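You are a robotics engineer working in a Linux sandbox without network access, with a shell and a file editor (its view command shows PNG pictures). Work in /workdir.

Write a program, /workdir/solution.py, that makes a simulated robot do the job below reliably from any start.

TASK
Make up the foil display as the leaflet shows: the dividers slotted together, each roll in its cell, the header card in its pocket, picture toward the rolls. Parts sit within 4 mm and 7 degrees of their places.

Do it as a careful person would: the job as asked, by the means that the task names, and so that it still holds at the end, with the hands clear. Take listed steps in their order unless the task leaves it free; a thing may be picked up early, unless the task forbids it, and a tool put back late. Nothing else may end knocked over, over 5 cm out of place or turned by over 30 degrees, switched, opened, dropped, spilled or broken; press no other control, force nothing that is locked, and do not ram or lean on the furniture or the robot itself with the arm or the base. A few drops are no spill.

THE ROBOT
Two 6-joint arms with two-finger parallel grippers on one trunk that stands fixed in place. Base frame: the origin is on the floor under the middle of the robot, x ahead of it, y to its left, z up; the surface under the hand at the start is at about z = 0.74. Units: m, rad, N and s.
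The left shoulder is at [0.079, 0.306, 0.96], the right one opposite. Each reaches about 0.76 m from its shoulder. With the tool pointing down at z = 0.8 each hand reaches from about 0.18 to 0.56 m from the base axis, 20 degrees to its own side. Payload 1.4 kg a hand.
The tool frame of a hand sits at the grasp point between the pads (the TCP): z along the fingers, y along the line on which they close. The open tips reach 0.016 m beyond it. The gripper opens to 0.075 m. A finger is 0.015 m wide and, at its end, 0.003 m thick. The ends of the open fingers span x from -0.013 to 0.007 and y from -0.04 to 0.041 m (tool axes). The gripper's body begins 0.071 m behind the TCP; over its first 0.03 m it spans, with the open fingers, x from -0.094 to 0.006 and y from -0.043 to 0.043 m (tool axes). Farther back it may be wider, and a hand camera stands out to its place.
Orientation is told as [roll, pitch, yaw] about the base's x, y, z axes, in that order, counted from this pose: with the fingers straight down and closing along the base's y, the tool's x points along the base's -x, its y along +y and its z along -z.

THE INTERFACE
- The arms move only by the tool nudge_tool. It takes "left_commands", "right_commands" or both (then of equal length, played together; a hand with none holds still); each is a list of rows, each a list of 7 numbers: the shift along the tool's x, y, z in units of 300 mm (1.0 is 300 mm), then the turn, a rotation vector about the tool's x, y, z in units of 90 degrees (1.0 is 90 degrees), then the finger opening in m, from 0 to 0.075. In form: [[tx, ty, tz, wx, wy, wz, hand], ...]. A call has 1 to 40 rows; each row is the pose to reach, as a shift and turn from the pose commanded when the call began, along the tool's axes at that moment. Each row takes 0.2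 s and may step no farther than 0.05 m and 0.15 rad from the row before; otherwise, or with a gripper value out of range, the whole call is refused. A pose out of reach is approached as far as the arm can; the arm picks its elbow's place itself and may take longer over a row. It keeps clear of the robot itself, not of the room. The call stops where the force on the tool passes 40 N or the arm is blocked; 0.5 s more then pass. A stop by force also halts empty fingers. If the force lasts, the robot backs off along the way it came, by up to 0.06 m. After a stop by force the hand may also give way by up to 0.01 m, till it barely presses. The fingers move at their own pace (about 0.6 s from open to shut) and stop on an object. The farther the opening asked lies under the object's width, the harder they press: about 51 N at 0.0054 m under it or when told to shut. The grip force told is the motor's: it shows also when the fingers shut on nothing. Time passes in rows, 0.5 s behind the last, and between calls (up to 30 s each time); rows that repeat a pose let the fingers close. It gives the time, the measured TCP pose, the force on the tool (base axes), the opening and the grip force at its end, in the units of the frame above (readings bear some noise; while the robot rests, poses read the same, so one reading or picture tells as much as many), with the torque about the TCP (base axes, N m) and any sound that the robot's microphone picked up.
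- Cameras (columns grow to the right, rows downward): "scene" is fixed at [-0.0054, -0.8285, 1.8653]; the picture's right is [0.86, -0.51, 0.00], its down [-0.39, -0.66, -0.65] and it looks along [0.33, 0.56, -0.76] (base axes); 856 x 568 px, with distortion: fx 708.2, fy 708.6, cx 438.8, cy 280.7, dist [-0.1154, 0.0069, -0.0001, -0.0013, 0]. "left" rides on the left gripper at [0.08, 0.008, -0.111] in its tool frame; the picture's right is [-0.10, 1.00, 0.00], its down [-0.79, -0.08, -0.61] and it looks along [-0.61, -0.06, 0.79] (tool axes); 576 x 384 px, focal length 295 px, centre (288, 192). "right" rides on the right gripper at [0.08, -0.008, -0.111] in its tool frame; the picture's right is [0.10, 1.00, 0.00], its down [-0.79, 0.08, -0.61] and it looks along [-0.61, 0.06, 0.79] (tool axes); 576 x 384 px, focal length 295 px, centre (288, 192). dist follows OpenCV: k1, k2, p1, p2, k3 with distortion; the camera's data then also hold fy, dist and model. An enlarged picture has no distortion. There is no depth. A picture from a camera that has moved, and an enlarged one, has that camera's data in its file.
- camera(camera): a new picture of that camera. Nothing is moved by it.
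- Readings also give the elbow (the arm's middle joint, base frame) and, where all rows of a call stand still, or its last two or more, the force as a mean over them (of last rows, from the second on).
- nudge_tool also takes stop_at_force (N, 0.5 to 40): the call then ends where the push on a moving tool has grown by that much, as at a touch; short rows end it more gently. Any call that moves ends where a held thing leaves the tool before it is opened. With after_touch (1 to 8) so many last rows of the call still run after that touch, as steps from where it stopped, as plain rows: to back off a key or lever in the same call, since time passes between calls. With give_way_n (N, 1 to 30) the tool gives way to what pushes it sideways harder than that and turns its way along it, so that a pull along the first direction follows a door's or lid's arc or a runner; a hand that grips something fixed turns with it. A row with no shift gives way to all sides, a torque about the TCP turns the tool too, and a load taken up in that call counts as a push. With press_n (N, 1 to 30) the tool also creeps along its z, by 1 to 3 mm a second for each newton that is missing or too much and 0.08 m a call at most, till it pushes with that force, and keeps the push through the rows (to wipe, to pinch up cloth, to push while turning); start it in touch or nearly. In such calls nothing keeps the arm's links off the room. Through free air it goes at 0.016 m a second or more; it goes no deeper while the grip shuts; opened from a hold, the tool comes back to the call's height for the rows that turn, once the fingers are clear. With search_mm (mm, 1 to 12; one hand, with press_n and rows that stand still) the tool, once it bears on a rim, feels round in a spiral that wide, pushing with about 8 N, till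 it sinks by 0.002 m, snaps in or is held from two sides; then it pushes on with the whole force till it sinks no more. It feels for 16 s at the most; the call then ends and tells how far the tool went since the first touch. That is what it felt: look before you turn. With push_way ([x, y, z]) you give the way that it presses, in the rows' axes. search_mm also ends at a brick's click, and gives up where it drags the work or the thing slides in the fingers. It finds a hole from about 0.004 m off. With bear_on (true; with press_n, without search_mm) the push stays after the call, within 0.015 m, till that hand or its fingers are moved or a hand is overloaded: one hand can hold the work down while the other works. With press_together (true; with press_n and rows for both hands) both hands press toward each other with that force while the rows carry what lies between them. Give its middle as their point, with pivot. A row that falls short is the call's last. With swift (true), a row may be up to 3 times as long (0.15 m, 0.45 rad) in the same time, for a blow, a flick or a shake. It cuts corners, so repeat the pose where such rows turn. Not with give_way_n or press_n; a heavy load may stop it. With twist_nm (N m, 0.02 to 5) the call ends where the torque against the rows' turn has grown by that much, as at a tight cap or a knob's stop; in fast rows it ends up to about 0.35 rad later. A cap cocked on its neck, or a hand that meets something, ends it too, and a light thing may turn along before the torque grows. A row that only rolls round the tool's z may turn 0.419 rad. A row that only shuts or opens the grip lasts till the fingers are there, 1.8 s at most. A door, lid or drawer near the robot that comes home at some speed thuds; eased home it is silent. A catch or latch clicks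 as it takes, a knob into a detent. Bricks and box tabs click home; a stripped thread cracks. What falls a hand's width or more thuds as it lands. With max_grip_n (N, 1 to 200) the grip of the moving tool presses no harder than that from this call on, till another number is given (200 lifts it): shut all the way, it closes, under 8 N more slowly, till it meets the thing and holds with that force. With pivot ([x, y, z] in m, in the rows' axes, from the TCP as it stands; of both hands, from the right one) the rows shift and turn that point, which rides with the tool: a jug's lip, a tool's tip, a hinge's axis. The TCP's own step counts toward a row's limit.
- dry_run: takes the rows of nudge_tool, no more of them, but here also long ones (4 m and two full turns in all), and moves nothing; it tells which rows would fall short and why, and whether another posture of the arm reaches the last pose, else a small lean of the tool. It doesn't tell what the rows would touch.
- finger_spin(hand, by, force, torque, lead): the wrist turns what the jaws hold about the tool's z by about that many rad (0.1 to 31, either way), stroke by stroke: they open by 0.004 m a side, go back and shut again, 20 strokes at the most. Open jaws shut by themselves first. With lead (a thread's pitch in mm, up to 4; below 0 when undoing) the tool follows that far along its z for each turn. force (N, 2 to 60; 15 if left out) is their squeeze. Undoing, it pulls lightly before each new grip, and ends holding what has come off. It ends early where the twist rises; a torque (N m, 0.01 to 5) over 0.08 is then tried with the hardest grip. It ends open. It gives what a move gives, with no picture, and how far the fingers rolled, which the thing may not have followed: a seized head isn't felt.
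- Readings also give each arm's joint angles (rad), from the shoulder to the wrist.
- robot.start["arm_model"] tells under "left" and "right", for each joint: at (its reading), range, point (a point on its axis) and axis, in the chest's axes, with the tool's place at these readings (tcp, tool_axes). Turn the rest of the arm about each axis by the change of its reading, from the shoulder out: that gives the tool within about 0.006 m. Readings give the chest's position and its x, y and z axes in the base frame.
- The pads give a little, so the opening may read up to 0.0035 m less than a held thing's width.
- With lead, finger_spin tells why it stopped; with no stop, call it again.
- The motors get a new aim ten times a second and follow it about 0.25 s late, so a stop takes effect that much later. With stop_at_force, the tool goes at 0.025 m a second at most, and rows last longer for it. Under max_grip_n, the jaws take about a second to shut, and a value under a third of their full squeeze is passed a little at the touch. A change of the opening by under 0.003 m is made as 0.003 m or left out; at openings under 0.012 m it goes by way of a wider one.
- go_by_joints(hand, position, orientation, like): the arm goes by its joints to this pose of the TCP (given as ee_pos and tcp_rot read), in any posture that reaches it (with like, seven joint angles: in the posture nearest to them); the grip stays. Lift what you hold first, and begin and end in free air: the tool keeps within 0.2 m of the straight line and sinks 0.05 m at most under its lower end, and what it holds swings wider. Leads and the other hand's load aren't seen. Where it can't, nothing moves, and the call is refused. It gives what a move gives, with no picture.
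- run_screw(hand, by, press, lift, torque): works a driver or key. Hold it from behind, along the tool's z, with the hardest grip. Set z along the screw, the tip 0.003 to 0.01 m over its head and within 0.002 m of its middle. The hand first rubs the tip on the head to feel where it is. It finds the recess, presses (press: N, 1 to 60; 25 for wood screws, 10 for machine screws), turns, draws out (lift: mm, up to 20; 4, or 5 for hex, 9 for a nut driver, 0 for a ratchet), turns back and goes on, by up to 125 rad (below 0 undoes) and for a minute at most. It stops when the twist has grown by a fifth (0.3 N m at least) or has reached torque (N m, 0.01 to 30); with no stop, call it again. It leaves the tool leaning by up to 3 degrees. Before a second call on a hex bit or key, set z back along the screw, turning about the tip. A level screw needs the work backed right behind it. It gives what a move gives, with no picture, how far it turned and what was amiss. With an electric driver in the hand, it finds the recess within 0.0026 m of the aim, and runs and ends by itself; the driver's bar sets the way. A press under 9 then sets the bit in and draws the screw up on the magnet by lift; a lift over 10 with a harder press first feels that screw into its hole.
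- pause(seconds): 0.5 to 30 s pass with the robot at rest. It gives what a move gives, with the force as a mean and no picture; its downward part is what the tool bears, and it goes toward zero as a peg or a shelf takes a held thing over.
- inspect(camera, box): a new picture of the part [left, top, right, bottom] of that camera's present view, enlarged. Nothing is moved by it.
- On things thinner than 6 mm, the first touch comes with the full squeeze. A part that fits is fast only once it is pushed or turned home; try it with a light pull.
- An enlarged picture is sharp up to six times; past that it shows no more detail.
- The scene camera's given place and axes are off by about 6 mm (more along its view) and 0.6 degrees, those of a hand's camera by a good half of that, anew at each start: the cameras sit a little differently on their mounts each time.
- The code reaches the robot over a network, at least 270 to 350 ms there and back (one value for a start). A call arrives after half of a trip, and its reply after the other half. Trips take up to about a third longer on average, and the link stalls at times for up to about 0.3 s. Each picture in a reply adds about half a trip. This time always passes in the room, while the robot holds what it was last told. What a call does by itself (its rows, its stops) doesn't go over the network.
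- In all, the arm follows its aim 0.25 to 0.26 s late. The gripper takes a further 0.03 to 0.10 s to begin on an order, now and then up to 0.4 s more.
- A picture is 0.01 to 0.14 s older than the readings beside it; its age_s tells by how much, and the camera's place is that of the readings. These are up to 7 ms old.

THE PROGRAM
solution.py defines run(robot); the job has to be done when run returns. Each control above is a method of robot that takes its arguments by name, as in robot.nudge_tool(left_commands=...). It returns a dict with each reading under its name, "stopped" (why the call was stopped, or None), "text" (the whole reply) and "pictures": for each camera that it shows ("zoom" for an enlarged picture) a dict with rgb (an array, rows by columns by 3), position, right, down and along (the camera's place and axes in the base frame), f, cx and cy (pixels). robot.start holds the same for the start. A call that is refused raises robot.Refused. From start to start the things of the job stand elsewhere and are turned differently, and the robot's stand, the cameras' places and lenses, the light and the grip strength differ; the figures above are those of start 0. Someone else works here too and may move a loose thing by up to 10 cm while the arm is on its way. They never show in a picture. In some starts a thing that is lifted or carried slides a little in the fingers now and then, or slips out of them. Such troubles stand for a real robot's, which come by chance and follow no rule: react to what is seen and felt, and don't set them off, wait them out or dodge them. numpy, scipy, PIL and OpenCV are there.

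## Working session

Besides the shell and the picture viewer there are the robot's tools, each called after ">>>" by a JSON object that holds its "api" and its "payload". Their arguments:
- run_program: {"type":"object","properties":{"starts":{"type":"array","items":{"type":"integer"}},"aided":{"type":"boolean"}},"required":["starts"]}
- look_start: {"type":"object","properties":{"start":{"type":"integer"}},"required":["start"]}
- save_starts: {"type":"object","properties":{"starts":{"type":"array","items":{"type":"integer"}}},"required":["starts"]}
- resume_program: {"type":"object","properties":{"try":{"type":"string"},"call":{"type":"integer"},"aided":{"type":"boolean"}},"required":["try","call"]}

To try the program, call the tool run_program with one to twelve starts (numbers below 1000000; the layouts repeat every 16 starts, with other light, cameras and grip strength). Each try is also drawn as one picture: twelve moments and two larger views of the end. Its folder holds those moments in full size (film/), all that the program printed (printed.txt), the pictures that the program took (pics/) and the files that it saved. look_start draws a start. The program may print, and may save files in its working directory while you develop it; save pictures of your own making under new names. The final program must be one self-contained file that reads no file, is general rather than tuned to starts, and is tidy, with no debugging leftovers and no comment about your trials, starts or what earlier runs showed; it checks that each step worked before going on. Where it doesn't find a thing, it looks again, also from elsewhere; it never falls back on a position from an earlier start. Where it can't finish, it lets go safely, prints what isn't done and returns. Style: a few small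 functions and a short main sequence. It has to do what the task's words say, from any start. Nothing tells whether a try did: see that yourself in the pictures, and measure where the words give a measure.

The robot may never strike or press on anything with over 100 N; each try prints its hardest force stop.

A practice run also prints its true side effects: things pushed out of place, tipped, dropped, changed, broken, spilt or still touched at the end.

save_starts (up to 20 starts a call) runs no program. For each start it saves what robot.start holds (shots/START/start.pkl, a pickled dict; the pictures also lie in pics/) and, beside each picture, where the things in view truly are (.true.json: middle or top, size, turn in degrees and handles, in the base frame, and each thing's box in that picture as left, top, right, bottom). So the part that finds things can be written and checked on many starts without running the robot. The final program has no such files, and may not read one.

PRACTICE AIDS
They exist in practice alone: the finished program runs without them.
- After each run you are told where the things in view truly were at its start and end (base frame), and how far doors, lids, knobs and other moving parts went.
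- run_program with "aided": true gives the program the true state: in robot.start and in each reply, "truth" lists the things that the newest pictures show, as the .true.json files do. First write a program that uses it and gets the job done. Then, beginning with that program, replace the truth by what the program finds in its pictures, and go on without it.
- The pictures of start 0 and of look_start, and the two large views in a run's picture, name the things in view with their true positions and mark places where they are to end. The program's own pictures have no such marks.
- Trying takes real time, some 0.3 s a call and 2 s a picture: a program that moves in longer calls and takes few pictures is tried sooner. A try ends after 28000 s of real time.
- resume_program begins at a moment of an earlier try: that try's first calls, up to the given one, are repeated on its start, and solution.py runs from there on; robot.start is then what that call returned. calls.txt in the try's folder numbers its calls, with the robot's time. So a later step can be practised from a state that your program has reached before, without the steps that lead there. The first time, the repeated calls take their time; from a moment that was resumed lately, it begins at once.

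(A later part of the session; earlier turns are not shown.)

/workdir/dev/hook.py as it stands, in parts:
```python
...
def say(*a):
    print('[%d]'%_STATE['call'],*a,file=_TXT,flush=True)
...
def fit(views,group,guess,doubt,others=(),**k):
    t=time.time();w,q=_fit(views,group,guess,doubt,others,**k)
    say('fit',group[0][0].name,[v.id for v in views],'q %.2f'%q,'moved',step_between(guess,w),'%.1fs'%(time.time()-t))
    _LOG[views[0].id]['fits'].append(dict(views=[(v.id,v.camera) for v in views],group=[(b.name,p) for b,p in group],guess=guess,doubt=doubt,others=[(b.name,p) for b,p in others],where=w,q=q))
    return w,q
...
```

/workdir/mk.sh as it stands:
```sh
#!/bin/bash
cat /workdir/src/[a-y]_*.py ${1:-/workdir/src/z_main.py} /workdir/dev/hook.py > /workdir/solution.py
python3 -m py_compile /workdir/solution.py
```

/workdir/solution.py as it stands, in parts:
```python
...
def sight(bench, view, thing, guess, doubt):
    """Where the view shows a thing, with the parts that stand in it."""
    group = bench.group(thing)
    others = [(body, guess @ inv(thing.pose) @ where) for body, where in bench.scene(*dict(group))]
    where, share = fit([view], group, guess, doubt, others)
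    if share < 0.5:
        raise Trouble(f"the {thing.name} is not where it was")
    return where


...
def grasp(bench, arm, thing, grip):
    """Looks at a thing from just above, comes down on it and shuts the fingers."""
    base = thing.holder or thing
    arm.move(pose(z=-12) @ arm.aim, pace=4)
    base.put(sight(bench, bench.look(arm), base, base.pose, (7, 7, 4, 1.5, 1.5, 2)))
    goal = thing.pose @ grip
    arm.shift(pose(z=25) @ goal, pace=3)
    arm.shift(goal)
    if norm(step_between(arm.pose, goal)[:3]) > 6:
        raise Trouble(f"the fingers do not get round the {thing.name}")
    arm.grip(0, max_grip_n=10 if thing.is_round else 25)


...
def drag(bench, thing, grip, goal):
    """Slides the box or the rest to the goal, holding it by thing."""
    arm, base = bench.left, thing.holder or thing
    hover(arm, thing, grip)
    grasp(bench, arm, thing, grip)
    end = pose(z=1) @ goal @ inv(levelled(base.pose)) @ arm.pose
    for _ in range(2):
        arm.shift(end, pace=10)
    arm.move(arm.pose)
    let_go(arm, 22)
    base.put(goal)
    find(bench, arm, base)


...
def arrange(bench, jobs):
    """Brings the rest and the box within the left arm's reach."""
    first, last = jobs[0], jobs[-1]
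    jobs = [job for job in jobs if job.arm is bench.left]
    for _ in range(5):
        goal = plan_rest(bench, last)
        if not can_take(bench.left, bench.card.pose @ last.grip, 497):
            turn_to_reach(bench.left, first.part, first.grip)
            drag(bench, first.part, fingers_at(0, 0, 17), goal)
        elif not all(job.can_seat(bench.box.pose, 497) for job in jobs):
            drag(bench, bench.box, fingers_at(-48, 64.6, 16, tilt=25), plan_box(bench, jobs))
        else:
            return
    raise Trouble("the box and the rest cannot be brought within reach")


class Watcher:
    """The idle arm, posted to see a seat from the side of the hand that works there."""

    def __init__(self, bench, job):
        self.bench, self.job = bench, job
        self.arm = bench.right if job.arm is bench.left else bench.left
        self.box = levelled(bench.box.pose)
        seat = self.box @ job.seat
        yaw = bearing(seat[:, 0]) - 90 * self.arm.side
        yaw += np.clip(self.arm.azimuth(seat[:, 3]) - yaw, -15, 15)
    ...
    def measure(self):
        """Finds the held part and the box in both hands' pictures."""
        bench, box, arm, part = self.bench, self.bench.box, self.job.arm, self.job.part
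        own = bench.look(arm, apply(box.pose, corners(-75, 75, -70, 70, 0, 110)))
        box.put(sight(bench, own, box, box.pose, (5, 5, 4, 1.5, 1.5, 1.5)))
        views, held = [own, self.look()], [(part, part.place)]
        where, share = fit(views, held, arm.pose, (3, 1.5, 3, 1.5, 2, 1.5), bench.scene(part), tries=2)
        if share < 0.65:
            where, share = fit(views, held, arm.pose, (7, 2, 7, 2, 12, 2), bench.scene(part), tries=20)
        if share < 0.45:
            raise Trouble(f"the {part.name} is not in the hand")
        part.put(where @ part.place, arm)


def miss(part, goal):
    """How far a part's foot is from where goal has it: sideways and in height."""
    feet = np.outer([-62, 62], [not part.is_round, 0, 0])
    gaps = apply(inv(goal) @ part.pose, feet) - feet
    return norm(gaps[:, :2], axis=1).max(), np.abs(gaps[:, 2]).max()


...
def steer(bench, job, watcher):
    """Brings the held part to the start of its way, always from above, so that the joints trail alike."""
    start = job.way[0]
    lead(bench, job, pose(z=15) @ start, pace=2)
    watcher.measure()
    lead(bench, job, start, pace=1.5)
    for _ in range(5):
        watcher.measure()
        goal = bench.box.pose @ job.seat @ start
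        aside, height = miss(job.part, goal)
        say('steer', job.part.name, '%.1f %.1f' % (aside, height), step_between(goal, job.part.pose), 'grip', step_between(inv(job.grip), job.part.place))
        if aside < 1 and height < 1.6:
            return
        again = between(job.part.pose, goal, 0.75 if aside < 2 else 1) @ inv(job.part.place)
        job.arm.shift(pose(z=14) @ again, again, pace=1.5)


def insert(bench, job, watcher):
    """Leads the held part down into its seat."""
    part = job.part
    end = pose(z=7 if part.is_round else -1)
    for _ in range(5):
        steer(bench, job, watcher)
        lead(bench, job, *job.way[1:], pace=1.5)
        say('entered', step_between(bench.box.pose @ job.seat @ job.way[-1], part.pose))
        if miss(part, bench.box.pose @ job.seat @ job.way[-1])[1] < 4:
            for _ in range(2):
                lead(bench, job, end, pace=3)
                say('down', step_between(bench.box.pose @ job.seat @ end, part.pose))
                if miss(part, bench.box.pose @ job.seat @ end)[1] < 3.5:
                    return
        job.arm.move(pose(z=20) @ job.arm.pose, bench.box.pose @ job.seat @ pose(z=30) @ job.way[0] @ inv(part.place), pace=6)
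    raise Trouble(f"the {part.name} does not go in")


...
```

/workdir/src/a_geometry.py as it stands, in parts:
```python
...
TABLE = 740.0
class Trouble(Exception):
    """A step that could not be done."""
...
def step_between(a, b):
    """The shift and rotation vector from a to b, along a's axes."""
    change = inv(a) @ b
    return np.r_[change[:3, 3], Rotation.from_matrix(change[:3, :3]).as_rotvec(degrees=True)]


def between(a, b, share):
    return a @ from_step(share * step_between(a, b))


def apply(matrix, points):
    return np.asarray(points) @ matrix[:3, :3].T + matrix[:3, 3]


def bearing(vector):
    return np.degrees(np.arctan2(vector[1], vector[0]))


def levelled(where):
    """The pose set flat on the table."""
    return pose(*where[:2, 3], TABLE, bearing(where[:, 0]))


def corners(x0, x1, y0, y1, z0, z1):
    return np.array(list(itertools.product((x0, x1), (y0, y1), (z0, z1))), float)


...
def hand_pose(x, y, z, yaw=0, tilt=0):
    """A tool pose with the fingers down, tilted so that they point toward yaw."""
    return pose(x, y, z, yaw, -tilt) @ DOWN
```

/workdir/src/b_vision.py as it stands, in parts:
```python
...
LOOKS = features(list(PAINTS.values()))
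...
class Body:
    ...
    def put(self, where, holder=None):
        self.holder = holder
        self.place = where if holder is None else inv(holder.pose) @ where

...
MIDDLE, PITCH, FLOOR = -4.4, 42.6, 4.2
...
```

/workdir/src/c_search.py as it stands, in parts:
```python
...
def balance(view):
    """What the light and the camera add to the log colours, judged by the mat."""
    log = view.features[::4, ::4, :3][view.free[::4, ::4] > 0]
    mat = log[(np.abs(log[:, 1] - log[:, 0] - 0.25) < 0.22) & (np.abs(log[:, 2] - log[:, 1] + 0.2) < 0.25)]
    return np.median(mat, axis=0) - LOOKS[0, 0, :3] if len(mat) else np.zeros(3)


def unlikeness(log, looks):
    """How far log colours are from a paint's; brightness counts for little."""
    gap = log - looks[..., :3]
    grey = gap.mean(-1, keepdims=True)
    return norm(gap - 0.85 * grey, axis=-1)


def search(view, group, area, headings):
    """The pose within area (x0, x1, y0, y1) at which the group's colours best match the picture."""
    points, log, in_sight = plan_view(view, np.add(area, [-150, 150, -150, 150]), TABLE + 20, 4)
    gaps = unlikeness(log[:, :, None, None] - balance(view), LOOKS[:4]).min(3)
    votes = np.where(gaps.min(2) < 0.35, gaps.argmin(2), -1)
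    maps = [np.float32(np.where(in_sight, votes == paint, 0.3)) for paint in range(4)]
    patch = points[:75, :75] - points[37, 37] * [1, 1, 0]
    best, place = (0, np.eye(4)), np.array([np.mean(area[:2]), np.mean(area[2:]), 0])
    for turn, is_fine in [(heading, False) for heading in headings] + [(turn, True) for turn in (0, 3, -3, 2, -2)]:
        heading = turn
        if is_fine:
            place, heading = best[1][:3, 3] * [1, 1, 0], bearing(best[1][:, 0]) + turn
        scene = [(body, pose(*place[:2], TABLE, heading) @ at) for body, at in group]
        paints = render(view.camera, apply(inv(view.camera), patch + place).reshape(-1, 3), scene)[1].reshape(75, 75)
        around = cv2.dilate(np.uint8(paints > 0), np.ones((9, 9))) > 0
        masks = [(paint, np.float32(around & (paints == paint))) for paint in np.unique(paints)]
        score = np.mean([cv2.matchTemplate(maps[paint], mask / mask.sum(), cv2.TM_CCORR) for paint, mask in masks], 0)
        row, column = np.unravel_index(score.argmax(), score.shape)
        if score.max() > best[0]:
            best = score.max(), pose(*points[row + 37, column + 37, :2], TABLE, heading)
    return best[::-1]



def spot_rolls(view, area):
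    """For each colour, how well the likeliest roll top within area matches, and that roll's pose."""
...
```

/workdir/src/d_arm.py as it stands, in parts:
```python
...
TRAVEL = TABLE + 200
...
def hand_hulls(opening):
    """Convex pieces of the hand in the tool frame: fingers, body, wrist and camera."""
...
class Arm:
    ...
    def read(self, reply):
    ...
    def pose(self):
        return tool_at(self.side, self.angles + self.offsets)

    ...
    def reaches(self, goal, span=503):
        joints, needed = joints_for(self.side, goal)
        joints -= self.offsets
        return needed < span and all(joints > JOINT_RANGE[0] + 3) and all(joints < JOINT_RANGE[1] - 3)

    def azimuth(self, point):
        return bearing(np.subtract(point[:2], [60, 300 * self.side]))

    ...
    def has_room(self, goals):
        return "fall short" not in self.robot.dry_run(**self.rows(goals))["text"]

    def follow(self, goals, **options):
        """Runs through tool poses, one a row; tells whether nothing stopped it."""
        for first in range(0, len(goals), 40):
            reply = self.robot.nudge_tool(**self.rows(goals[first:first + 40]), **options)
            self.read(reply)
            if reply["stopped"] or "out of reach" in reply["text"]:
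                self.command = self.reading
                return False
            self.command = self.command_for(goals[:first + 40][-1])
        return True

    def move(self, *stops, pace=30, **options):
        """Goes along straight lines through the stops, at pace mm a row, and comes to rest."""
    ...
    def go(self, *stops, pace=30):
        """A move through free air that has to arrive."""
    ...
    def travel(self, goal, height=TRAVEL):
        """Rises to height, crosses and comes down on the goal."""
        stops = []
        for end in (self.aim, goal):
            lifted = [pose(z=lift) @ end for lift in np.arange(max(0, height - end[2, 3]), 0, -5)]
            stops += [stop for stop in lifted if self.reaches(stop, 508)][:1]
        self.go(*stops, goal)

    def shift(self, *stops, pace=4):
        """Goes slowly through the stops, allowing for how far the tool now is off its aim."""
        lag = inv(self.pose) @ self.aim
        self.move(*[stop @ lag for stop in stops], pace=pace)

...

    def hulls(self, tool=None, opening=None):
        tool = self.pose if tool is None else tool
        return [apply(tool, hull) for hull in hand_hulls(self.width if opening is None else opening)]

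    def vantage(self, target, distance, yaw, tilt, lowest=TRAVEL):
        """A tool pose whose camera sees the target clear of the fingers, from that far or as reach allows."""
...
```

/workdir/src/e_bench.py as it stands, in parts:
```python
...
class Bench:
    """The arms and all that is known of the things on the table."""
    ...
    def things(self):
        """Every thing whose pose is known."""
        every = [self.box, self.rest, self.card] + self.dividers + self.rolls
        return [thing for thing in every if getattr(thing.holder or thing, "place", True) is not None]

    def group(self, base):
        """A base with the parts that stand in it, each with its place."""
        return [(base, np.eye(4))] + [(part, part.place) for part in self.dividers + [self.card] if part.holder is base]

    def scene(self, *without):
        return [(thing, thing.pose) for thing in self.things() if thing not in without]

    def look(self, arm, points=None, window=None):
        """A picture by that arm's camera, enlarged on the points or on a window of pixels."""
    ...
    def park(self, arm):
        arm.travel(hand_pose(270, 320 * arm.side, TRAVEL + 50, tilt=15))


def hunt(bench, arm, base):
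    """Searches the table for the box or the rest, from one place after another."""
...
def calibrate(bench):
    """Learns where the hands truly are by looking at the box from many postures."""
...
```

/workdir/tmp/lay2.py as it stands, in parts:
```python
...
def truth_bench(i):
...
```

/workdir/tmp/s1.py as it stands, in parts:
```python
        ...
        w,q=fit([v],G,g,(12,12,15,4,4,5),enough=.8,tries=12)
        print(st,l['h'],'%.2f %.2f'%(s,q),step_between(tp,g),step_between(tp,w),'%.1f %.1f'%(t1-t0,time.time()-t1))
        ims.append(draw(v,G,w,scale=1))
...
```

```bash
cd /workdir && cp -r src tmp/src_v1 && python3 - <<'EOF'
import re
def sub(f,a,b,c=1):
    s=open(f).read(); assert a in s,(f,a); open(f,'w').write(s.replace(a,b) if c==0 else s.replace(a,b,c))
sub('src/d_arm.py','''            if reply["stopped"] or "out of reach" in reply["text"]:
                self.command = self.reading
                return False
''','''            if reply["stopped"] or "out of reach" in reply["text"]:
                self.command = self.reading
                if "left the tool" in reply["text"]:
                    raise Trouble(f"something slipped from the {self.name} hand")
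                return False
''')
sub('src/d_arm.py','''    def hulls(self''','''    def holds(self, thing):
        least, most = (30, 40) if thing.is_round else (0.6, 6)
        return self.opening == 0 and least < self.width < most

    def hulls(self''')
sub('src/e_bench.py','''        return [(base, np.eye(4))] + [(part, part.place) for part in self.dividers + [self.card] if part.holder is base]
''','''        return [(base, np.eye(4))] + [(part, part.place) for part in self.things() if part.holder is base]
''')
sub('src/e_bench.py','''        every = [self.box, self.rest, self.card] + self.dividers + self.rolls
        return [thing for thing in every if getattr(thing.holder or thing, "place", True) is not None]
''','''        every = [self.box, self.rest, self.card] + self.dividers + self.rolls
        return [thing for thing in every if getattr(thing.holder or thing, "place", True) is not None]

    def other(self, arm):
        return self.right if arm is self.left else self.left
''')
sub('src/e_bench.py','''        return [(base, np.eye(4))] + [(part, part.place) for part in self.things() if part.holder is base]
''','''        parts = self.dividers + self.rolls + [self.card]
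        return [(base, np.eye(4))] + [(part, part.place) for part in parts if part.holder is base]
''')
# search: votes among all paints of the group
sub('src/c_search.py','''    gaps = unlikeness(log[:, :, None, None] - balance(view), LOOKS[:4]).min(3)
    votes = np.where(gaps.min(2) < 0.35, gaps.argmin(2), -1)
    maps = [np.float32(np.where(in_sight, votes == paint, 0.3)) for paint in range(4)]
''','''    wanted = np.union1d(range(4), [body.paint[0] for body, _ in group])
    gaps = unlikeness(log[:, :, None, None] - balance(view), LOOKS[wanted]).min(3)
    votes = np.where(gaps.min(2) < 0.35, wanted[gaps.argmin(2)], -1)
    maps = {paint: np.float32(np.where(in_sight, votes == paint, 0.3)) for paint in wanted}
''')
sub('src/c_search.py','''for paint in np.unique(paints)]
        score = np.mean([cv2.matchTemplate(maps[paint], mask / mask.sum(), cv2.TM_CCORR) for paint, mask in masks], 0)''','''for paint in np.intersect1d(paints, wanted)]
        score = np.mean([cv2.matchTemplate(maps[paint], mask / mask.sum(), cv2.TM_CCORR) for paint, mask in masks], 0)''')
sub('src/f_plan.py','''    group = bench.group(thing)
''','''    group = [(body, place) for body, place in bench.group(thing) if body is thing or not body.is_round]
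''')
EOF
grep -n "left the tool" runs/018_start8/log.txt | head -3 | cut -c1-400
cat > src/f_plan.py <<'EOF'


def survey(bench):
    """Finds the rolls that are not yet in the box."""
    arm, loose = bench.right, [roll for roll in bench.rolls if roll.holder is None]
    best = dict.fromkeys(loose, 0.15)
    arm.opening = 75
    for roll in loose:
        roll.put(None)
    for x, y in ((400, -200), (540, -150), (540, -330), (330, -330), (330, -100), (600, 0), (450, -450)):
        target = np.array([x, y, TABLE + 64])
        arm.travel(arm.vantage(target, 380, arm.azimuth(target), 10))
        for roll, (score, where) in zip(bench.rolls, spot_rolls(bench.look(arm), (230, 800, -520, 160))):
            if score > best.get(roll, np.inf):
                best[roll] = score
                roll.put(where)
        if min(best.values(), default=1) > 0.45:
            return


def sight(bench, view, thing, guess, doubt):
    """Where the view shows a thing, with the flat parts that stand in it."""
    group = [(body, place) for body, place in bench.group(thing) if body is thing or not body.is_round]
    others = [(body, guess @ inv(thing.pose) @ where) for body, where in bench.scene(*dict(group))]
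    where, share = fit([view], group, guess, doubt, others)
    if share < 0.5:
        raise Trouble(f"the {thing.name} is not where it was")
    return where


def find(bench, arm, base):
    """Takes a new look at the box or the rest, near where it is thought to be."""
    target = base.pose[:3, 3] + [0, 0, 20]
    arm.opening = 75
    arm.travel(arm.vantage(target, 380, arm.azimuth(target), 20))
    view = bench.look(arm, apply(base.pose, 1.5 * base.corners))
    base.put(levelled(sight(bench, view, base, base.pose, (12, 12, 5, 1.5, 1.5, 6))))


# ---------------------------------------------------------------- planning

ROLL_OPENING, ROLL_GRIP, CARD_GRIP = 54, 37, 105


def fingers_at(x, y, z, yaw=0, tilt=20):
    """The tool pose that has its fingertips at this point."""
    return hand_pose(x, y, z, yaw, tilt) @ pose(z=-16)


class Job:
    """How a part goes into the box.

    seat is its pose in the box, grip the tool's pose on the part, and way the poses, counted
    from the seat, that it passes through from just above the opening to where it is let go.
    """

    def __init__(self, part, arm, seat, grip, way):
        self.part, self.arm, self.seat, self.grip, self.way = part, arm, seat, grip, way
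        self.is_done = False

    def can_seat(self, box, span=503):
        tool = box @ self.seat @ self.grip
        return all(self.arm.reaches(pose(z=lift) @ tool, span) for lift in (0, self.way[0][2, 3] + 20))


def list_jobs(bench):
    """The leaflet's steps."""
    jobs = []
    for index, divider in enumerate(bench.dividers):
        aside = PITCH / 2 * (-1) ** index
        seat = pose(MIDDLE + aside, 0, FLOOR, yaw=-90) if index < 2 else pose(MIDDLE, -aside, FLOOR)
        leaning = pose(-60.5, pitch=-4) @ pose(62)
        way = [pose(z=35 if index < 2 else 41) @ leaning, pose(z=27) @ leaning, pose(-3, z=26) @ leaning, pose(z=-1)]
        jobs.append(Job(divider, bench.left, seat, fingers_at(0, 0, 18), way))
    for index, roll in enumerate(bench.rolls):
        seat = pose(MIDDLE + PITCH * (1 - index // 3), PITCH * (1 - index % 3), FLOOR, yaw=45)
        jobs.append(Job(roll, bench.right, seat, fingers_at(0, 0, ROLL_GRIP), [pose(z=43), pose(z=31), pose(z=21)]))
    way = [pose(0, -2, 43), pose(0, -2, 35.5), pose(0, 2.5, 35), pose(0, 2, 24), pose(z=-1)]
    return jobs + [Job(bench.card, bench.left, pose(64.8, 0, FLOOR, yaw=-90), fingers_at(0, 0, CARD_GRIP), way)]


def above(thing, where, grip, gap):
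    """The gripping pose, raised till the fingertips are gap above the top of a thing that stands there."""
    depth = apply(where, thing.corners)[:, 2].max() - apply(where @ grip, [0, 0, 16])[2]
    return pose(z=depth + gap) @ where @ grip


def can_take(arm, thing, where, grip, span=503):
    return arm.reaches(where @ grip, span) and arm.reaches(above(thing, where, grip, 20), span)


def outline(thing, where):
    """Points along the edges of a thing's bulk, if it stood there."""
    return apply(where, np.vstack([np.linspace(a, b, 15) for a, b in itertools.combinations(thing.corners, 2)]))


def plan_rest(bench, job):
    """The place, along its own length, to which the rest has to be drawn for the card to be in reach."""
    for pull, tilt in sorted(itertools.product(range(0, 200, 10), (25, 20, 10, 0)), key=lambda p: p[0] - 3 * p[1]):
        where, job.grip = levelled(bench.rest.pose) @ pose(-pull), fingers_at(0, 0, CARD_GRIP, tilt=tilt)
        on_table = apply(where, bench.rest.corners)[:, 0].min() > 245
        if on_table and can_take(job.arm, job.part, where @ job.part.place, job.grip, 490):
            return where
    raise Trouble("the header card cannot be brought within reach")


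def plan_box(bench, jobs):
    """The nearest free place for the box at which all these jobs are in reach."""
    start = levelled(bench.box.pose)
    others = [thing for thing in [bench.rest] + bench.rolls if thing.holder is None and thing.place is not None]
    room = [min(20, thing.distance(outline(bench.box, start)) - 2) for thing in others]
    moves = itertools.product(range(-240, 61, 10), range(-120, 201, 10), range(-20, 61, 5))
    for x, y, turn in sorted(moves, key=lambda move: norm(np.multiply(move, [1, 1, 2]))):
        where = pose(x, y) @ start @ pose(yaw=turn)
        if where[0, 3] > 340 and all(job.can_seat(where, 488) for job in reversed(jobs)):
            swept = np.vstack([outline(bench.box, between(start, where, share)) for share in np.linspace(0, 1, 7)])
            if all(thing.distance(swept) > gap for thing, gap in zip(others, room)):
                return where
    raise Trouble("the box cannot be brought within reach")


HAND = np.vstack([np.linspace(a, b, 7) for hull in hand_hulls(ROLL_OPENING) for a, b in itertools.combinations(hull, 2)])


def room_for(bench, tool, roll):
    """How far, up to 10 mm, a hand that is open for a roll stays from the other things."""
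    near = [thing for thing in bench.things() if thing is not roll and norm((thing.pose - tool)[:2, 3]) < 260]
    return min([thing.distance(apply(tool, HAND)) for thing in near] + [10])


def plan_roll(bench, job):
    """Sets the job's grip, and turns the round roll's frame, so that the hand has reach and room."""
    roll, arm, best = job.part, job.arm, (-np.inf,)
    for tilt in range(20, 56, 5):
        job.grip = fingers_at(0, 0, ROLL_GRIP, tilt=tilt)
        for turn in range(-70, 71, 10) if job.can_seat(levelled(bench.box.pose), 495) else ():
            where = pose(*roll.pose[:3, 3], arm.azimuth(roll.pose[:, 3]) + turn)
            if can_take(arm, roll, where, job.grip, 497):
                merit = room_for(bench, where @ job.grip, roll) - 0.25 * tilt - 0.04 * abs(turn)
                best = max(best, (merit, tilt, turn, where))
    if len(best) == 1:
        raise Trouble(f"the {roll.name} is out of reach")
    job.grip = fingers_at(0, 0, ROLL_GRIP, tilt=best[1])
    roll.put(best[3], roll.holder)
EOF
cat > src/g_work.py <<'EOF'


# ---------------------------------------------------------------- handling

def carrying_height(thing):
    return TABLE + 150 if thing.is_round else TRAVEL


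def hover(arm, thing, grip):
    arm.opening = ROLL_OPENING if thing.is_round else 22
    arm.travel(above(thing, thing.pose, grip, 39), carrying_height(thing))


def grasp(bench, arm, thing, grip):
    """Looks at a thing from just above, comes down on it and shuts the fingers."""
    base = thing.holder or thing
    arm.move(pose(z=-12) @ arm.aim, pace=4)
    base.put(sight(bench, bench.look(arm), base, base.pose, (7, 7, 4, 1.5, 1.5, 2)))
    arm.shift(above(thing, thing.pose, grip, 9), pace=3)
    arm.shift(thing.pose @ grip)
    if norm(step_between(arm.pose, thing.pose @ grip)[:3]) > 6:
        raise Trouble(f"the fingers do not get round the {thing.name}")
    arm.grip(0, max_grip_n=14 if thing.is_round else 25)
    say('grasped', thing.name, 'w %.1f' % arm.width, step_between(thing.pose @ grip, arm.pose))
    if not arm.holds(thing):
        raise Trouble(f"the fingers missed the {thing.name}")


def let_go(arm, opening, rise=35):
    arm.grip(opening)
    arm.move(pose(z=rise) @ arm.aim, pace=8)


def drag(bench, thing, grip, goal):
    """Slides the box or the rest to the goal, holding it by thing."""
    arm, base = bench.left, thing.holder or thing
    hover(arm, thing, grip)
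    grasp(bench, arm, thing, grip)
    end = pose(z=1) @ goal @ inv(levelled(base.pose)) @ arm.pose
    for _ in range(2):
        arm.shift(end, pace=10)
    arm.move(arm.pose)
    let_go(arm, 22)
    base.put(goal)
    find(bench, arm, base)


def turn_to_reach(arm, divider, grip):
    if not can_take(arm, divider, divider.pose, grip):
        divider.place = divider.place @ pose(yaw=180)


def arrange(bench, jobs):
    """Brings the rest and the box within the left arm's reach."""
    jobs = [job for job in jobs if job.arm is bench.left and not job.is_done]
    first, last = jobs[0], jobs[-1]
    for _ in range(5):
        goal = plan_rest(bench, last)
        if not can_take(bench.left, bench.card, bench.card.pose, last.grip, 499):
            turn_to_reach(bench.left, first.part, first.grip)
            drag(bench, first.part, first.grip, goal)
        elif not all(job.can_seat(bench.box.pose, 497) for job in jobs):
            drag(bench, bench.box, fingers_at(-48, 64.6, 16, tilt=25), plan_box(bench, jobs))
        else:
            return
    raise Trouble("the box and the rest cannot be brought within reach")


def push_back(bench, base, home):
    """Pushes the box or the rest with two fingertips till it stands near where it stood."""
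    for _ in range(6):
        find(bench, bench.left, base)
        gap = step_between(base.pose, home)
        say('push', base.name, gap)
        if norm(gap[:2]) < 35 and abs(gap[5]) < 22:
            return
        axis = int(abs(gap[1]) > 22)
        way = bearing(np.sign(gap[axis]) * np.eye(2)[axis])
        length, half = abs(gap[axis]), base.corners[:, axis].max()
        goal = base.pose @ pose(*gap[:2] * np.eye(2)[axis], yaw=np.clip(gap[5], -0.2 * length, 0.2 * length))
        height, tilt = (20, 45) if base is bench.box else (11, 20)
        touch = pose(MIDDLE * axis, yaw=way) @ fingers_at(-half - 7, 0, height, tilt=tilt)
        start = base.pose @ pose(yaw=way) @ pose(-15) @ pose(yaw=-way) @ touch
        arms = [arm for arm in (bench.left, bench.right) if arm.reaches(start) and arm.reaches(goal @ touch)]
        if not arms:
            break
        arm = arms[0]
        bench.park(bench.other(arm))
        arm.opening = 50
        arm.travel(pose(z=60) @ start)
        arm.shift(pose(z=20) @ start, pace=8)
        arm.shift(start)
        arm.shift(base.pose @ touch, goal @ touch, pace=6)
        arm.move(pose(z=60) @ start @ inv(base.pose @ touch) @ arm.pose, pace=8)
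        base.put(goal)
        bench.park(arm)
    raise Trouble(f"the {base.name} is not back in its place")


class Watcher:
    """The idle arm, posted to see a seat from the side of the hand that works there."""

    def __init__(self, bench, job):
        self.bench, self.job, self.arm = bench, job, bench.other(job.arm)
        self.box = levelled(bench.box.pose)
        seat = self.box @ job.seat
        yaw = bearing(seat[:, 0]) - 90 * self.arm.side
        yaw += np.clip(self.arm.azimuth(seat[:, 3]) - yaw, -15, 15)
        self.arm.opening = 75
        for distance in (430, 470, 510, 550):
            self.arm.travel(self.arm.vantage(seat[:3, 3] + [0, 0, 40], distance, yaw, 28))
            if job.arm.has_room([pose(z=lift) @ seat @ job.grip for lift in (job.way[0][2, 3] + 35, -5)]):
                break

    def views(self):
        """Both hands' views, brought into one frame by the box that both see."""
        bench, box, job = self.bench, self.bench.box, self.job
        field = np.vstack([corners(-75, 75, -70, 70, 0, 110), apply(job.seat @ job.way[0], job.part.corners)])
        own = bench.look(job.arm, apply(box.pose, field))
        box.put(sight(bench, own, box, box.pose, (5, 5, 4, 1.5, 1.5, 1.5)))
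        other = bench.look(self.arm, apply(self.box, field))
        self.box = sight(bench, other, box, self.box, (6, 6, 5, 1.5, 1.5, 1.5))
        other.camera = box.pose @ inv(self.box) @ other.camera
        return [own, other]

    def measure(self):
        """Finds how the part sits in the hand."""
        arm, part = self.job.arm, self.job.part
        views, held, others = self.views(), [(part, part.place)], self.bench.scene(part)
        where, share = fit(views, held, arm.pose, (3, 1.5, 3, 1.5, 2, 1.5), others, tries=2)
        if share < 0.65:
            where, share = fit(views, held, arm.pose, (7, 2, 7, 2, 12, 2), others, tries=20)
        if share < 0.45 or not arm.holds(part):
            raise Trouble(f"the {part.name} is not in the hand")
        part.put(where @ part.place, arm)

    def check_seat(self):
        """Finds the part where it was let go, and tells whether it is home."""
        box, part = self.bench.box, self.job.part
        part.holder, part.place = None, None
        views, seat = self.views(), box.pose @ self.job.seat
        where, share = fit(views, [(part, np.eye(4))], seat, (1.5, 1.5, 6, 2, 3, 1), self.bench.scene(part), enough=0.7)
        say('seat', part.name, '%.2f' % share, step_between(seat, where))
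        if share < 0.45:
            raise Trouble(f"the {part.name} is not in its seat")
        part.put(where, box)
        if max(miss(part, seat)) > 3.5:
            return False
        part.place = self.job.seat
        return True


def miss(part, goal):
    """How far a part's foot is from where goal has it: sideways and in height."""
    feet = np.outer([-62, 62], [not part.is_round, 0, 0])
    gaps = apply(inv(goal) @ part.pose, feet) - feet
    return norm(gaps[:, :2], axis=1).max(), np.abs(gaps[:, 2]).max()


def lead(bench, job, *way, pace=4):
    """Moves the held part through poses counted from its seat; gives by how much it stays too high or low."""
    seat = bench.box.pose @ job.seat
    job.arm.shift(*[seat @ step @ inv(job.part.place) for step in way], pace=pace)
    say('lead', step_between(seat @ way[-1], job.part.pose))
    return miss(job.part, seat @ way[-1])[1]


def steer(bench, job, watcher):
    """Brings the held part to the start of its way, always from above, so that the joints trail alike."""
    start = job.way[0]
    lead(bench, job, pose(z=15) @ start, pace=2)
    watcher.measure()
    lead(bench, job, start, pace=1.5)
    for _ in range(5):
        watcher.measure()
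        goal = bench.box.pose @ job.seat @ start
        aside, height = miss(job.part, goal)
        say('steer', job.part.name, '%.1f %.1f' % (aside, height), step_between(goal, job.part.pose), 'grip', step_between(inv(job.grip), job.part.place))
        if aside < 1 and height < 1.6:
            return
        again = between(job.part.pose, goal, 0.75 if aside < 2 else 1) @ inv(job.part.place)
        job.arm.shift(pose(z=14) @ again, again, pace=1.5)


def insert(bench, job, watcher):
    """Leads the held part down into its seat."""
    arm, part = job.arm, job.part
    for _ in range(5):
        steer(bench, job, watcher)
        if lead(bench, job, *job.way[1:-1], pace=1.5) < 4:
            for _ in range(3):
                lead(bench, job, job.way[-1], pace=3)
                watcher.measure()
                say('down', step_between(bench.box.pose @ job.seat @ job.way[-1], part.pose))
                if miss(part, bench.box.pose @ job.seat @ job.way[-1])[1] < 3.5:
                    return
        clear = bench.box.pose @ job.seat @ pose(z=30) @ job.way[0] @ inv(part.place)
        arm.move(pose(z=20) @ arm.pose, clear, pace=6)
    raise Trouble(f"the {part.name} does not go in")


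def pick_up(bench, job):
    arm, part, grip = job.arm, job.part, job.grip
    if part.place is None:
        raise Trouble(f"the {part.name} is not to be seen")
    if part.is_round:
        plan_roll(bench, job)
        grip = job.grip
    elif part.holder is bench.rest and part is not bench.card:
        turn_to_reach(arm, part, grip)
        if part is bench.dividers[3]:
            grip = pose(0, 0, 30, roll=6 * np.sign(part.place[0, 1])) @ pose(0, 0, -30) @ grip
    hover(arm, part, grip)
    grasp(bench, arm, part, grip)
    rise = 45 if part.holder is bench.box else 25
    part.holder, part.place = arm, inv(job.grip)
    arm.move(pose(z=rise) @ arm.aim, pace=6)


def put_in(bench, job):
    arm, part = job.arm, job.part
    watcher = Watcher(bench, job)
    arm.travel(bench.box.pose @ job.seat @ pose(z=30) @ job.way[0] @ job.grip, carrying_height(part))
    insert(bench, job, watcher)
    let_go(arm, 43 if part.is_round else 14, 55 if part is bench.card else 35)
    job.is_done = watcher.check_seat()
EOF
cat > src/z_main.py <<'EOF'


# ---------------------------------------------------------------- the job

def take_stock(bench, job):
    """After a mishap: lifts the hands and finds the things anew."""
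    for arm in (job.arm, bench.other(job.arm)):
        if not (job.part.holder is arm and arm.holds(job.part)):
            let_go(arm, max(arm.opening, arm.width + 10) if arm.width < 60 else 75)
            if job.part.holder is arm:
                job.part.put(None)
        bench.park(arm)
    idle = bench.other(job.arm)
    hunt(bench, idle, bench.box)
    bench.park(idle)
    if job.part.holder is not job.arm:
        if job.part.is_round:
            survey(bench)
        else:
            hunt(bench, bench.left, bench.rest)


def complete(bench, jobs, job):
    for _ in range(5):
        try:
            if job.part.holder is not job.arm:
                if job.part.holder is bench.rest:
                    arrange(bench, jobs)
                pick_up(bench, job)
            put_in(bench, job)
        except Trouble as trouble:
            print(f"Trying again: {trouble}.")
            say('TROUBLE', trouble)
            take_stock(bench, job)
        if job.is_done:
            return
    raise Trouble(f"the {job.part.name} could not be put in")


def run(robot):
    bench = Bench(robot)
    jobs = list_jobs(bench)
    try:
        calibrate(bench)
        hunt(bench, bench.left, bench.rest)
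        homes = [(base, levelled(base.pose)) for base in (bench.rest, bench.box)]
        bench.park(bench.left)
        survey(bench)
        bench.park(bench.right)
        for job in jobs:
            say('JOB', job.part.name)
            complete(bench, jobs, job)
        bench.park(bench.right)
        for base, home in homes:
            push_back(bench, base, home)
    except Trouble as trouble:
        print(f"Stopped: {trouble}.")
    bench.park(bench.left)
    bench.park(bench.right)
EOF
cat > tmp/p1.py <<'EOF'
from lay2 import *
ims=[]
for i in range(16):
    b=truth_bench(i);J=list_jobs(b);t=time.time()
    r0=b.rest.pose;b0=b.box.pose
    r=plan_rest(b,J[-1]);b.rest.put(r)
    try: w=plan_box(b,[j for j in J if j.arm is b.left])
    except Trouble: w=b0;print('fail')
    g=fingers_at(-48,64.6,16,0,25)
    print(i,'pull %.0f'%norm((r-r0)[:2,3]),'tilt %.0f'%np.degrees(np.arcsin(J[-1].grip[0,2])),'box',w[:2,3],'%.0f'%bearing(w[:,0]),'back',step_between(w,b0)[[0,1,5]],'%.1fs'%(time.time()-t),
      'pinch',can_take(b.left,b.box,b0,g),can_take(b.left,b.box,w,g),'div',[''.join('+' if can_take(b.left,d,d.pose@pose(yaw=f),J[0].grip) else '-' for f in(0,180)) for d in b.dividers],end=' ')
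    b.box.put(w);out=[]
    for d,j in zip(b.dividers,J): d.holder,d.place=b.box,j.seat
    for j in J[4:13]:
        if j.part.place is None: out.append('?');continue
        try:
            plan_roll(b,j);out.append('%.0f/%.0f'%(np.degrees(np.arcsin(j.grip[0,2])),room_for(b,j.part.pose@j.grip,j.part)))
        except Trouble: out.append('X')
        j.part.holder,j.part.place=b.box,j.seat
    print(' '.join(out))
EOF
cd tmp && python3 p1.py
```

```text
156:[245] TEXT stopped in row 8 (right hand): the held thing left the tool; the commanded pose is now the measured one ['stopped in row 8 (right hand): the held thing left the tool; the commanded pose is now the measured one']
0 pull 90 tilt 25 box [417. -28.] 24 back [ 29.4 -56.9 -10. ] 0.2s pinch True True div ['++', '++', '++', '++'] 20/10 20/10 30/8 20/10 25/10 20/10 20/10 20/10 20/10
1 pull 10 tilt 25 box [436.  19.] 16 back [ 72.7 -72.9 -40. ] 0.6s pinch True True div ['+-', '+-', '+-', '+-'] 25/10 20/10 20/10 20/10 20/10 20/10 20/10 25/10 20/10
2 pull 130 tilt 25 box [412.  20.] 4 back [ 77.  -45.5 -40. ] 0.5s pinch True True div ['++', '++', '++', '++'] 20/10 20/10 25/10 20/10 45/10 20/10 20/10 20/10 35/10
3 pull 80 tilt 25 box [473.  45.] 32 back [ 11.7 -19.1  -5. ] 0.1s pinch True True div ['+-', '+-', '+-', '+-'] 35/10 35/10 45/10 25/9 25/10 25/10 20/10 45/10 20/10
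4 pull 50 tilt 25 box [420.  53.] -1 back [ 80.5 -28.6 -25. ] 0.3s pinch True True div ['++', '++', '++', '++'] 25/10 20/10 20/10 20/10 20/10 20/10 20/10 20/10 20/10
5 pull 40 tilt 25 box [472.  51.] 31 back [ 51.4 -30.9 -20. ] 0.2s pinch True True div ['+-', '+-', '+-', '+-'] 35/10 35/10 35/10 25/10 25/10 25/10 20/10 20/10 35/10
6 pull 50 tilt 25 box [396.  50.] -14 back [ 46.1 -19.4 -20. ] 0.2s pinch True True div ['++', '++', '++', '++'] 25/10 20/10 20/10 20/10 20/10 20/10 20/10 20/10 20/10
7 pull 50 tilt 25 box [429.  57.] 4 back [ 38.5 -22.7 -20. ] 0.1s pinch True True div ['+-', '+-', '+-', '+-'] 30/10 25/10 20/10 20/10 25/10 20/10 20/10 20/10 20/10
8 pull 0 tilt 25 box [411.  11.] 6 back [ 37.7 -24.1 -20. ] 0.1s pinch True True div ['++', '++', '++', '++'] 20/9 20/10 20/10 20/10 20/10 20/10 20/10 20/10 20/10
9 pull 0 tilt 25 box [377.  15.] -15 back [ 78.  -20.5 -20. ] 0.3s pinch True True div ['-+', '-+', '++', '++'] 20/10 20/10 20/10 20/10 30/10 20/10 20/10 35/10 20/10
10 pull 50 tilt 25 box [438.  -6.] 24 back [ 57.8 -91.4 -45. ] 0.6s pinch True True div ['+-', '+-', '+-', '+-'] 20/10 20/10 20/10 20/10 20/10 20/10 20/10 20/10 20/10
11 pull 30 tilt 25 box [450.  69.] 13 back [ 58.5 -13.5 -25. ] 0.2s pinch True True div ['+-', '+-', '+-', '+-'] 35/10 30/10 35/10 25/10 45/10 20/10 20/10 30/10 20/10
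12 pull 80 tilt 25 box [434.  25.] 15 back [ 33.5 -29.7 -15. ] 0.1s pinch True True div ['++', '++', '++', '++'] 25/10 20/10 20/10 20/10 45/9 20/10 20/10 30/10 20/10
13 pull 90 tilt 25 box [423.  30.] 6 back [ 85.3 -49.2 -35. ] 0.5s pinch True True div ['+-', '++', '++', '++'] 25/10 20/10 50/10 20/10 25/10 20/10 20/10 25/10 20/10
14 pull 60 tilt 10 box [408. 112.] -17 back [191.8 -45.9 -10. ] 1.0s pinch True True div ['-+', '-+', '-+', '-+'] 35/10 25/10 50/7 30/10 35/10 25/10 30/10 35/10 20/10
15 pull 70 tilt 25 box [404. -34.] 15 back [ 25.7 -58.6 -35. ] 0.3s pinch True True div ['++', '++', '++', '++'] 20/10 20/10 20/10 20/10 20/10 20/10 20/10 30/10 20/10
```

```bash
cd /workdir && ./mk.sh
```

```text
(no output)
```

>>> {"api": "run_program", "payload": {"starts": [8], "aided": true}}

```text
start 8: the program ran to its end; ended at 1079 s after 530 calls; force stops 0; side effects: none; picture: runs/024_start8/film.png
truly, at the start (base frame, m): display box middle [0.451, -0.009, 0.762], turned -104.0 degrees; slotted divider middle [0.281, 0.243, 0.766], turned -93.0 degrees; slotted divider middle [0.326, 0.24, 0.766], turned -93.0 degrees; slotted divider middle [0.371, 0.238, 0.766], turned -93.0 degrees; slotted divider middle [0.416, 0.235, 0.766], turned -93.0 degrees; header card middle [0.458, 0.232, 0.821], turned -93.0 degrees; gold foil roll middle [0.461, -0.341, 0.772], turned -80.0 degrees; silver foil roll middle [0.371, -0.135, 0.772], turned -93.0 degrees; orange foil roll middle [0.541, -0.222, 0.772], turned -111.0 degrees; red foil roll middle [0.34, -0.306, 0.772], turned -107.0 degrees; pink foil roll middle [0.548, -0.145, 0.772], turned -95.0 degrees; purple foil roll middle [0.473, -0.278, 0.772], turned -90.0 degrees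; blue foil roll middle [0.296, -0.196, 0.772], turned -102.0 degrees; green foil roll middle [0.539, -0.323, 0.772], turned -118.0 degrees; black foil roll middle [0.426, -0.164, 0.772], turned -85.0 degrees; slotted rest middle [0.371, 0.238, 0.749], turned -93.0 degrees
truly, at the end (base frame, m): display box middle [0.419, 0.002, 0.762], turned -87.0 degrees; slotted divider middle [0.436, 0.003, 0.764], turned -87.0 degrees; slotted divider middle [0.393, 0.001, 0.764], turned -87.0 degrees; slotted divider middle [0.416, -0.02, 0.764], turned 3.0 degrees; slotted divider middle [0.414, 0.023, 0.764], turned 3.0 degrees; header card middle [0.463, 0.232, 0.821], turned -94.0 degrees; gold foil roll middle [0.455, 0.046, 0.776], turned -68.0 degrees; silver foil roll middle [0.457, 0.003, 0.776], turned -65.0 degrees; orange foil roll middle [0.459, -0.041, 0.776], turned -73.0 degrees; red foil roll middle [0.41, 0.044, 0.776], turned -57.0 degrees; pink foil roll middle [0.414, 0.0, 0.776], turned -65.0 degrees; purple foil roll middle [0.415, -0.043, 0.776], turned -43.0 degrees; blue foil roll middle [0.463, -0.092, 0.758], turned -64.0 degrees; green foil roll middle [0.539, -0.323, 0.772], turned -118.0 degrees; black foil roll middle [0.43, -0.166, 0.772], turned -89.0 degrees; slotted rest middle [0.373, 0.237, 0.749], turned -94.0 degrees
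Trying again: the header card cannot be brought within reach.
Trying again: the header card cannot be brought within reach.
Trying again: the header card cannot be brought within reach.
Trying again: something slipped from the right hand.
Trying again: the blue roll is not to be seen.
Trying again: the blue roll is not to be seen.
Trying again: the blue roll is not to be seen.
Trying again: the blue roll is not to be seen.
Stopped: the blue roll could not be put in.
```

```bash
cd /workdir; grep -E "JOB|TROUBLE|grasped|seat|TEXT|down|steer" runs/024_start8/log.txt | cut -c1-150 | head -90
```

```text
[48] JOB divider 1
[54] grasped box w 3.8 [ 1.   0.1  0.5 -0.4 -0.  -0.1]
[67] grasped divider 1 w 2.1 [-0.7 -0.7  0.7  0.1 -0.2  0.3]
[77] steer divider 1 1.3 0.5 [ 0.9  0.7  0.4 -0.5 -0.1 -0.2] grip [ 0.1 -0.6  0.7 -0.6 -0.2 -0.2]
[80] steer divider 1 0.5 1.5 [-0.1 -0.2 -1.2 -0.1 -0.3  0.2] grip [ 0.1 -0.6  0.6 -0.7 -0.3 -0.2]
[84] down [ 0.1 -0.1  1.   0.5 -0.2  0. ]
[88] seat divider 1 0.73 [ 0.1  0.2  0.  -0.6 -0.1  0.1]
[88] JOB divider 2
[88] TROUBLE the header card cannot be brought within reach
[107] grasped divider 2 w 2.1 [ 0.3 -0.5  0.5 -0.  -0.1  0. ]
[117] steer divider 2 1.3 1.6 [ 0.3  1.1  1.4 -0.5 -0.2 -0.1] grip [ 1.  -0.6  0.9 -0.7 -0.4 -0.2]
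[120] steer divider 2 1.4 0.5 [-1.   0.6 -0.4  0.1 -0.1  0.4] grip [ 0.6 -0.5  0.8 -0.7 -0.4 -0.2]
[123] steer divider 2 0.7 0.1 [-0.6 -0.2 -0.1 -0.1 -0.   0.3] grip [ 0.7 -0.6  0.8 -0.7 -0.5 -0.3]
[127] down [ 0.8  0.3  1.2  0.4 -0.2  0.1]
[131] seat divider 2 0.73 [ 0.6  0.4  0.2 -0.2  0.   0.2]
[131] JOB divider 3
[131] TROUBLE the header card cannot be brought within reach
[148] grasped divider 3 w 2.1 [-0.6 -0.3  0.6  0.  -0.2  0.3]
[158] steer divider 3 2.2 0.7 [-0.6 -2.1  0.3 -0.1 -0.4 -0. ] grip [ 0.4 -0.5 -3.7 -0.1 -0.5 -0.1]
[161] steer divider 3 0.7 1.3 [ 0.6 -0.3  0.9  0.1 -0.4  0.2] grip [ 0.4 -0.4 -3.7 -0.1 -0.6 -0.1]
[165] down [ 0.  -1.5  2.1 -0.3 -0.3  0.5]
[169] seat divider 3 0.93 [-0.  -1.2  0.1 -0.4 -0.1  0.3]
[169] JOB divider 4
[169] TROUBLE the header card cannot be brought within reach
[186] grasped divider 4 w 2.1 [ 0.  -1.4  0.8  0.2 -0.   0. ]
[196] steer divider 4 2.0 0.6 [ 1.  -1.5  0.3  0.1 -0.2  0.2] grip [ 0.6 -0.3  2.3 -0.3 -0.1 -0.1]
[199] steer divider 4 0.6 1.0 [ 0.3  0.3  0.7 -0.  -0.2  0.3] grip [ 0.6 -0.4  2.4 -0.4 -0.2 -0.1]
[203] down [ 0.1 -0.7  0.5 -0.7 -0.4 -0.1]
[207] seat divider 4 0.83 [ 0.1 -0.1 -0.7 -0.1 -0.6 -0.3]
[207] JOB gold roll
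[213] grasped gold roll w 36.0 [ 0.4 -0.6  0.4  0.1 -0.   0. ]
[223] steer gold roll 4.2 0.3 [ 4.1 -0.8 -0.3 -0.  -1.2 -0.2] grip [-0.9  0.1  4.   0.2 -1.9 -0. ]
[226] steer gold roll 4.5 0.7 [-4.5 -0.8 -0.7 -0.1  1.7 -0.2] grip [-1.3  0.1  3.1  0.  -0.8 -0. ]
[229] steer gold roll 1.9 2.6 [-0.9 -1.7 -2.6 -0.6  0.5 -0.3] grip [-1.3 -0.2  3.  -0.2 -0.8 -0. ]
[232] steer gold roll 1.6 1.8 [ 0.5 -1.5  1.8 -0.2 -0.7 -0.2] grip [-1.   0.1  3.9  0.1 -1.6 -0. ]
[235] steer gold roll 1.2 2.3 [ 0.4 -1.1  2.3  0.  -0.8 -0.2] grip [-1.   0.2  4.   0.2 -1.8 -0. ]
[240] down [-0.8  0.6 -2.7  0.1  0.8 -0.2]
[244] seat gold roll 0.78 [-1.  -0.3  0.  -0.3 -1.3  0. ]
[244] JOB silver roll
[250] grasped silver roll w 35.7 [ 0.7 -0.1  0.5  0.1 -0.1  0.2]
[260] steer silver roll 0.7 0.5 [ 0.3  0.6 -0.5  0.2 -0.5  0.2] grip [ 2.4  0.   0.7 -0.1 -1.5  0. ]
[264] down [0.5 1.  1.1 0.5 0.1 0.3]
[268] seat silver roll 0.94 [-0.2  0.2  0.1 -0.4 -0.5 -0. ]
[268] JOB orange roll
[274] grasped orange roll w 36.0 [-1.8 -0.7  0.3  0.  -0.3  0.3]
[284] steer orange roll 0.3 0.0 [ 0.2  0.1 -0.   0.2 -0.3 -0.1] grip [-2.3  0.1  1.5 -0.1 -0.8  0. ]
[288] down [-1.7  0.5 -0.6  0.3 -0.   0. ]
[292] seat orange roll 0.87 [-0.8  0.1  0.2 -0.4 -1.6  0. ]
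[292] JOB red roll
[298] grasped red roll w 35.3 [-1.6 -0.5  1.2  0.2 -0.1  0.2]
[308] steer red roll 1.3 0.3 [-0.6  1.1  0.3 -0.  -0.6  0.3] grip [-1.9  0.1  1.9 -0.1 -0.6  0. ]
[311] steer red roll 1.6 1.3 [ 0.6  1.4  1.3  0.  -0.5  0.3] grip [-1.9  0.1  1.9 -0.  -0.7  0. ]
[314] steer red roll 1.4 0.2 [ 0.7  1.2  0.2  0.1 -0.1  0.2] grip [-1.9  0.1  1.9 -0.  -0.7  0. ]
[317] steer red roll 0.2 0.1 [-0.   0.2 -0.1  0.1 -0.1  0.2] grip [-1.9  0.1  1.9 -0.  -0.7  0. ]
[321] down [ 0.3 -0.2 -1.3  0.1  0.1  0.1]
[325] seat red roll 0.77 [-1.   0.2  0.3 -0.2 -2.2  0. ]
[325] JOB pink roll
[331] grasped pink roll w 36.0 [-0.5  0.2  1.  -0.  -0.5  0.2]
[341] steer pink roll 1.3 0.6 [ 1.1 -0.7  0.6  0.4 -0.5  0.3] grip [-2.3  0.1  2.8 -0.  -0.3 -0. ]
[344] steer pink roll 1.7 0.1 [ 0.8  1.5 -0.1  0.3 -0.2  0.6] grip [-2.5 -0.   2.8 -0.1 -0.2 -0. ]
[347] steer pink roll 2.0 0.4 [-0.7  1.9  0.4  0.4 -0.1  0.6] grip [-3.2  0.1  3.  -0.  -0.   0. ]
[350] steer pink roll 1.7 0.4 [ 1.1  1.3 -0.4  0.6  0.1  0.2] grip [-2.8  0.4  2.8  0.4  0.   0. ]
[353] steer pink roll 4.0 0.0 [-3.9  0.8  0.   0.6  1.6  0.1] grip [-6.2  0.9  3.7  0.7  1.5  0. ]
[362] steer pink roll 4.6 0.5 [ 3.8 -2.6 -0.5  0.1 -1.2  0.4] grip [ 0.5  0.5  3.5  0.4 -3.3  0. ]
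[365] steer pink roll 3.4 1.8 [-3.2  1.   1.8  0.   0.5 -0.1] grip [ 0.6  0.4  3.4  0.4 -3.3  0. ]
[368] steer pink roll 0.8 0.1 [-0.6  0.5 -0.1 -0.   0.3 -0.1] grip [ 0.5  0.4  3.5  0.4 -3.3  0. ]
[372] down [ 0.7  0.5  2.1 -0.2 -0.1 -0. ]
[376] seat pink roll 0.77 [-0.3 -0.2 -0.7  0.1 -1.6 -0. ]
[376] JOB purple roll
[382] grasped purple roll w 36.0 [-1.2 -0.5  0.9  0.   0.1  0.3]
[392] steer purple roll 2.0 0.7 [ 0.6  1.9  0.7  0.1 -0.2  0.3] grip [-1.1  0.1  2.2 -0.  -1.   0. ]
[395] steer purple roll 0.4 0.4 [-0.1  0.4 -0.4  0.2  0.3  0.2] grip [-1.2  0.1  2.2 -0.  -1.   0. ]
[399] down [-0.8  0.2 -0.3  0.3  0.2  0.2]
[403] seat purple roll 0.80 [-0.6  0.1 -0.2 -0.  -1.7  0. ]
[403] JOB blue roll
[409] grasped blue roll w 36.0 [-0.1 -1.1  0.5  0.4  0.1  0.4]
[413] TEXT stopped in row 8 (right hand): the held thing left the tool; the commanded pose is now the measured one ['heard: thud', 'stopped in row 8 (
[413] TROUBLE something slipped from the right hand
[436] TROUBLE the blue roll is not to be seen
[438] TEXT None ['right hand out of reach, approached as far as the arm can: row 4 (row 4: joint 4 at its end (1 is at the shoulder); short by 0.006 m
[459] TROUBLE the blue roll is not to be seen
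[461] TEXT None ['right hand out of reach, approached as far as the arm can: row 4 (row 4: joint 4 at its end (1 is at the shoulder); short by 0.007 m
[482] TROUBLE the blue roll is not to be seen
[484] TEXT None ['right hand out of reach, approached as far as the arm can: row 4 (row 4: joint 4 at its end (1 is at the shoulder); short by 0.007 m
[505] TROUBLE the blue roll is not to be seen
[507] TEXT None ['right hand out of reach, approached as far as the arm can: row 4 (row 4: joint 4 at its end (1 is at the shoulder); short by 0.007 m
```

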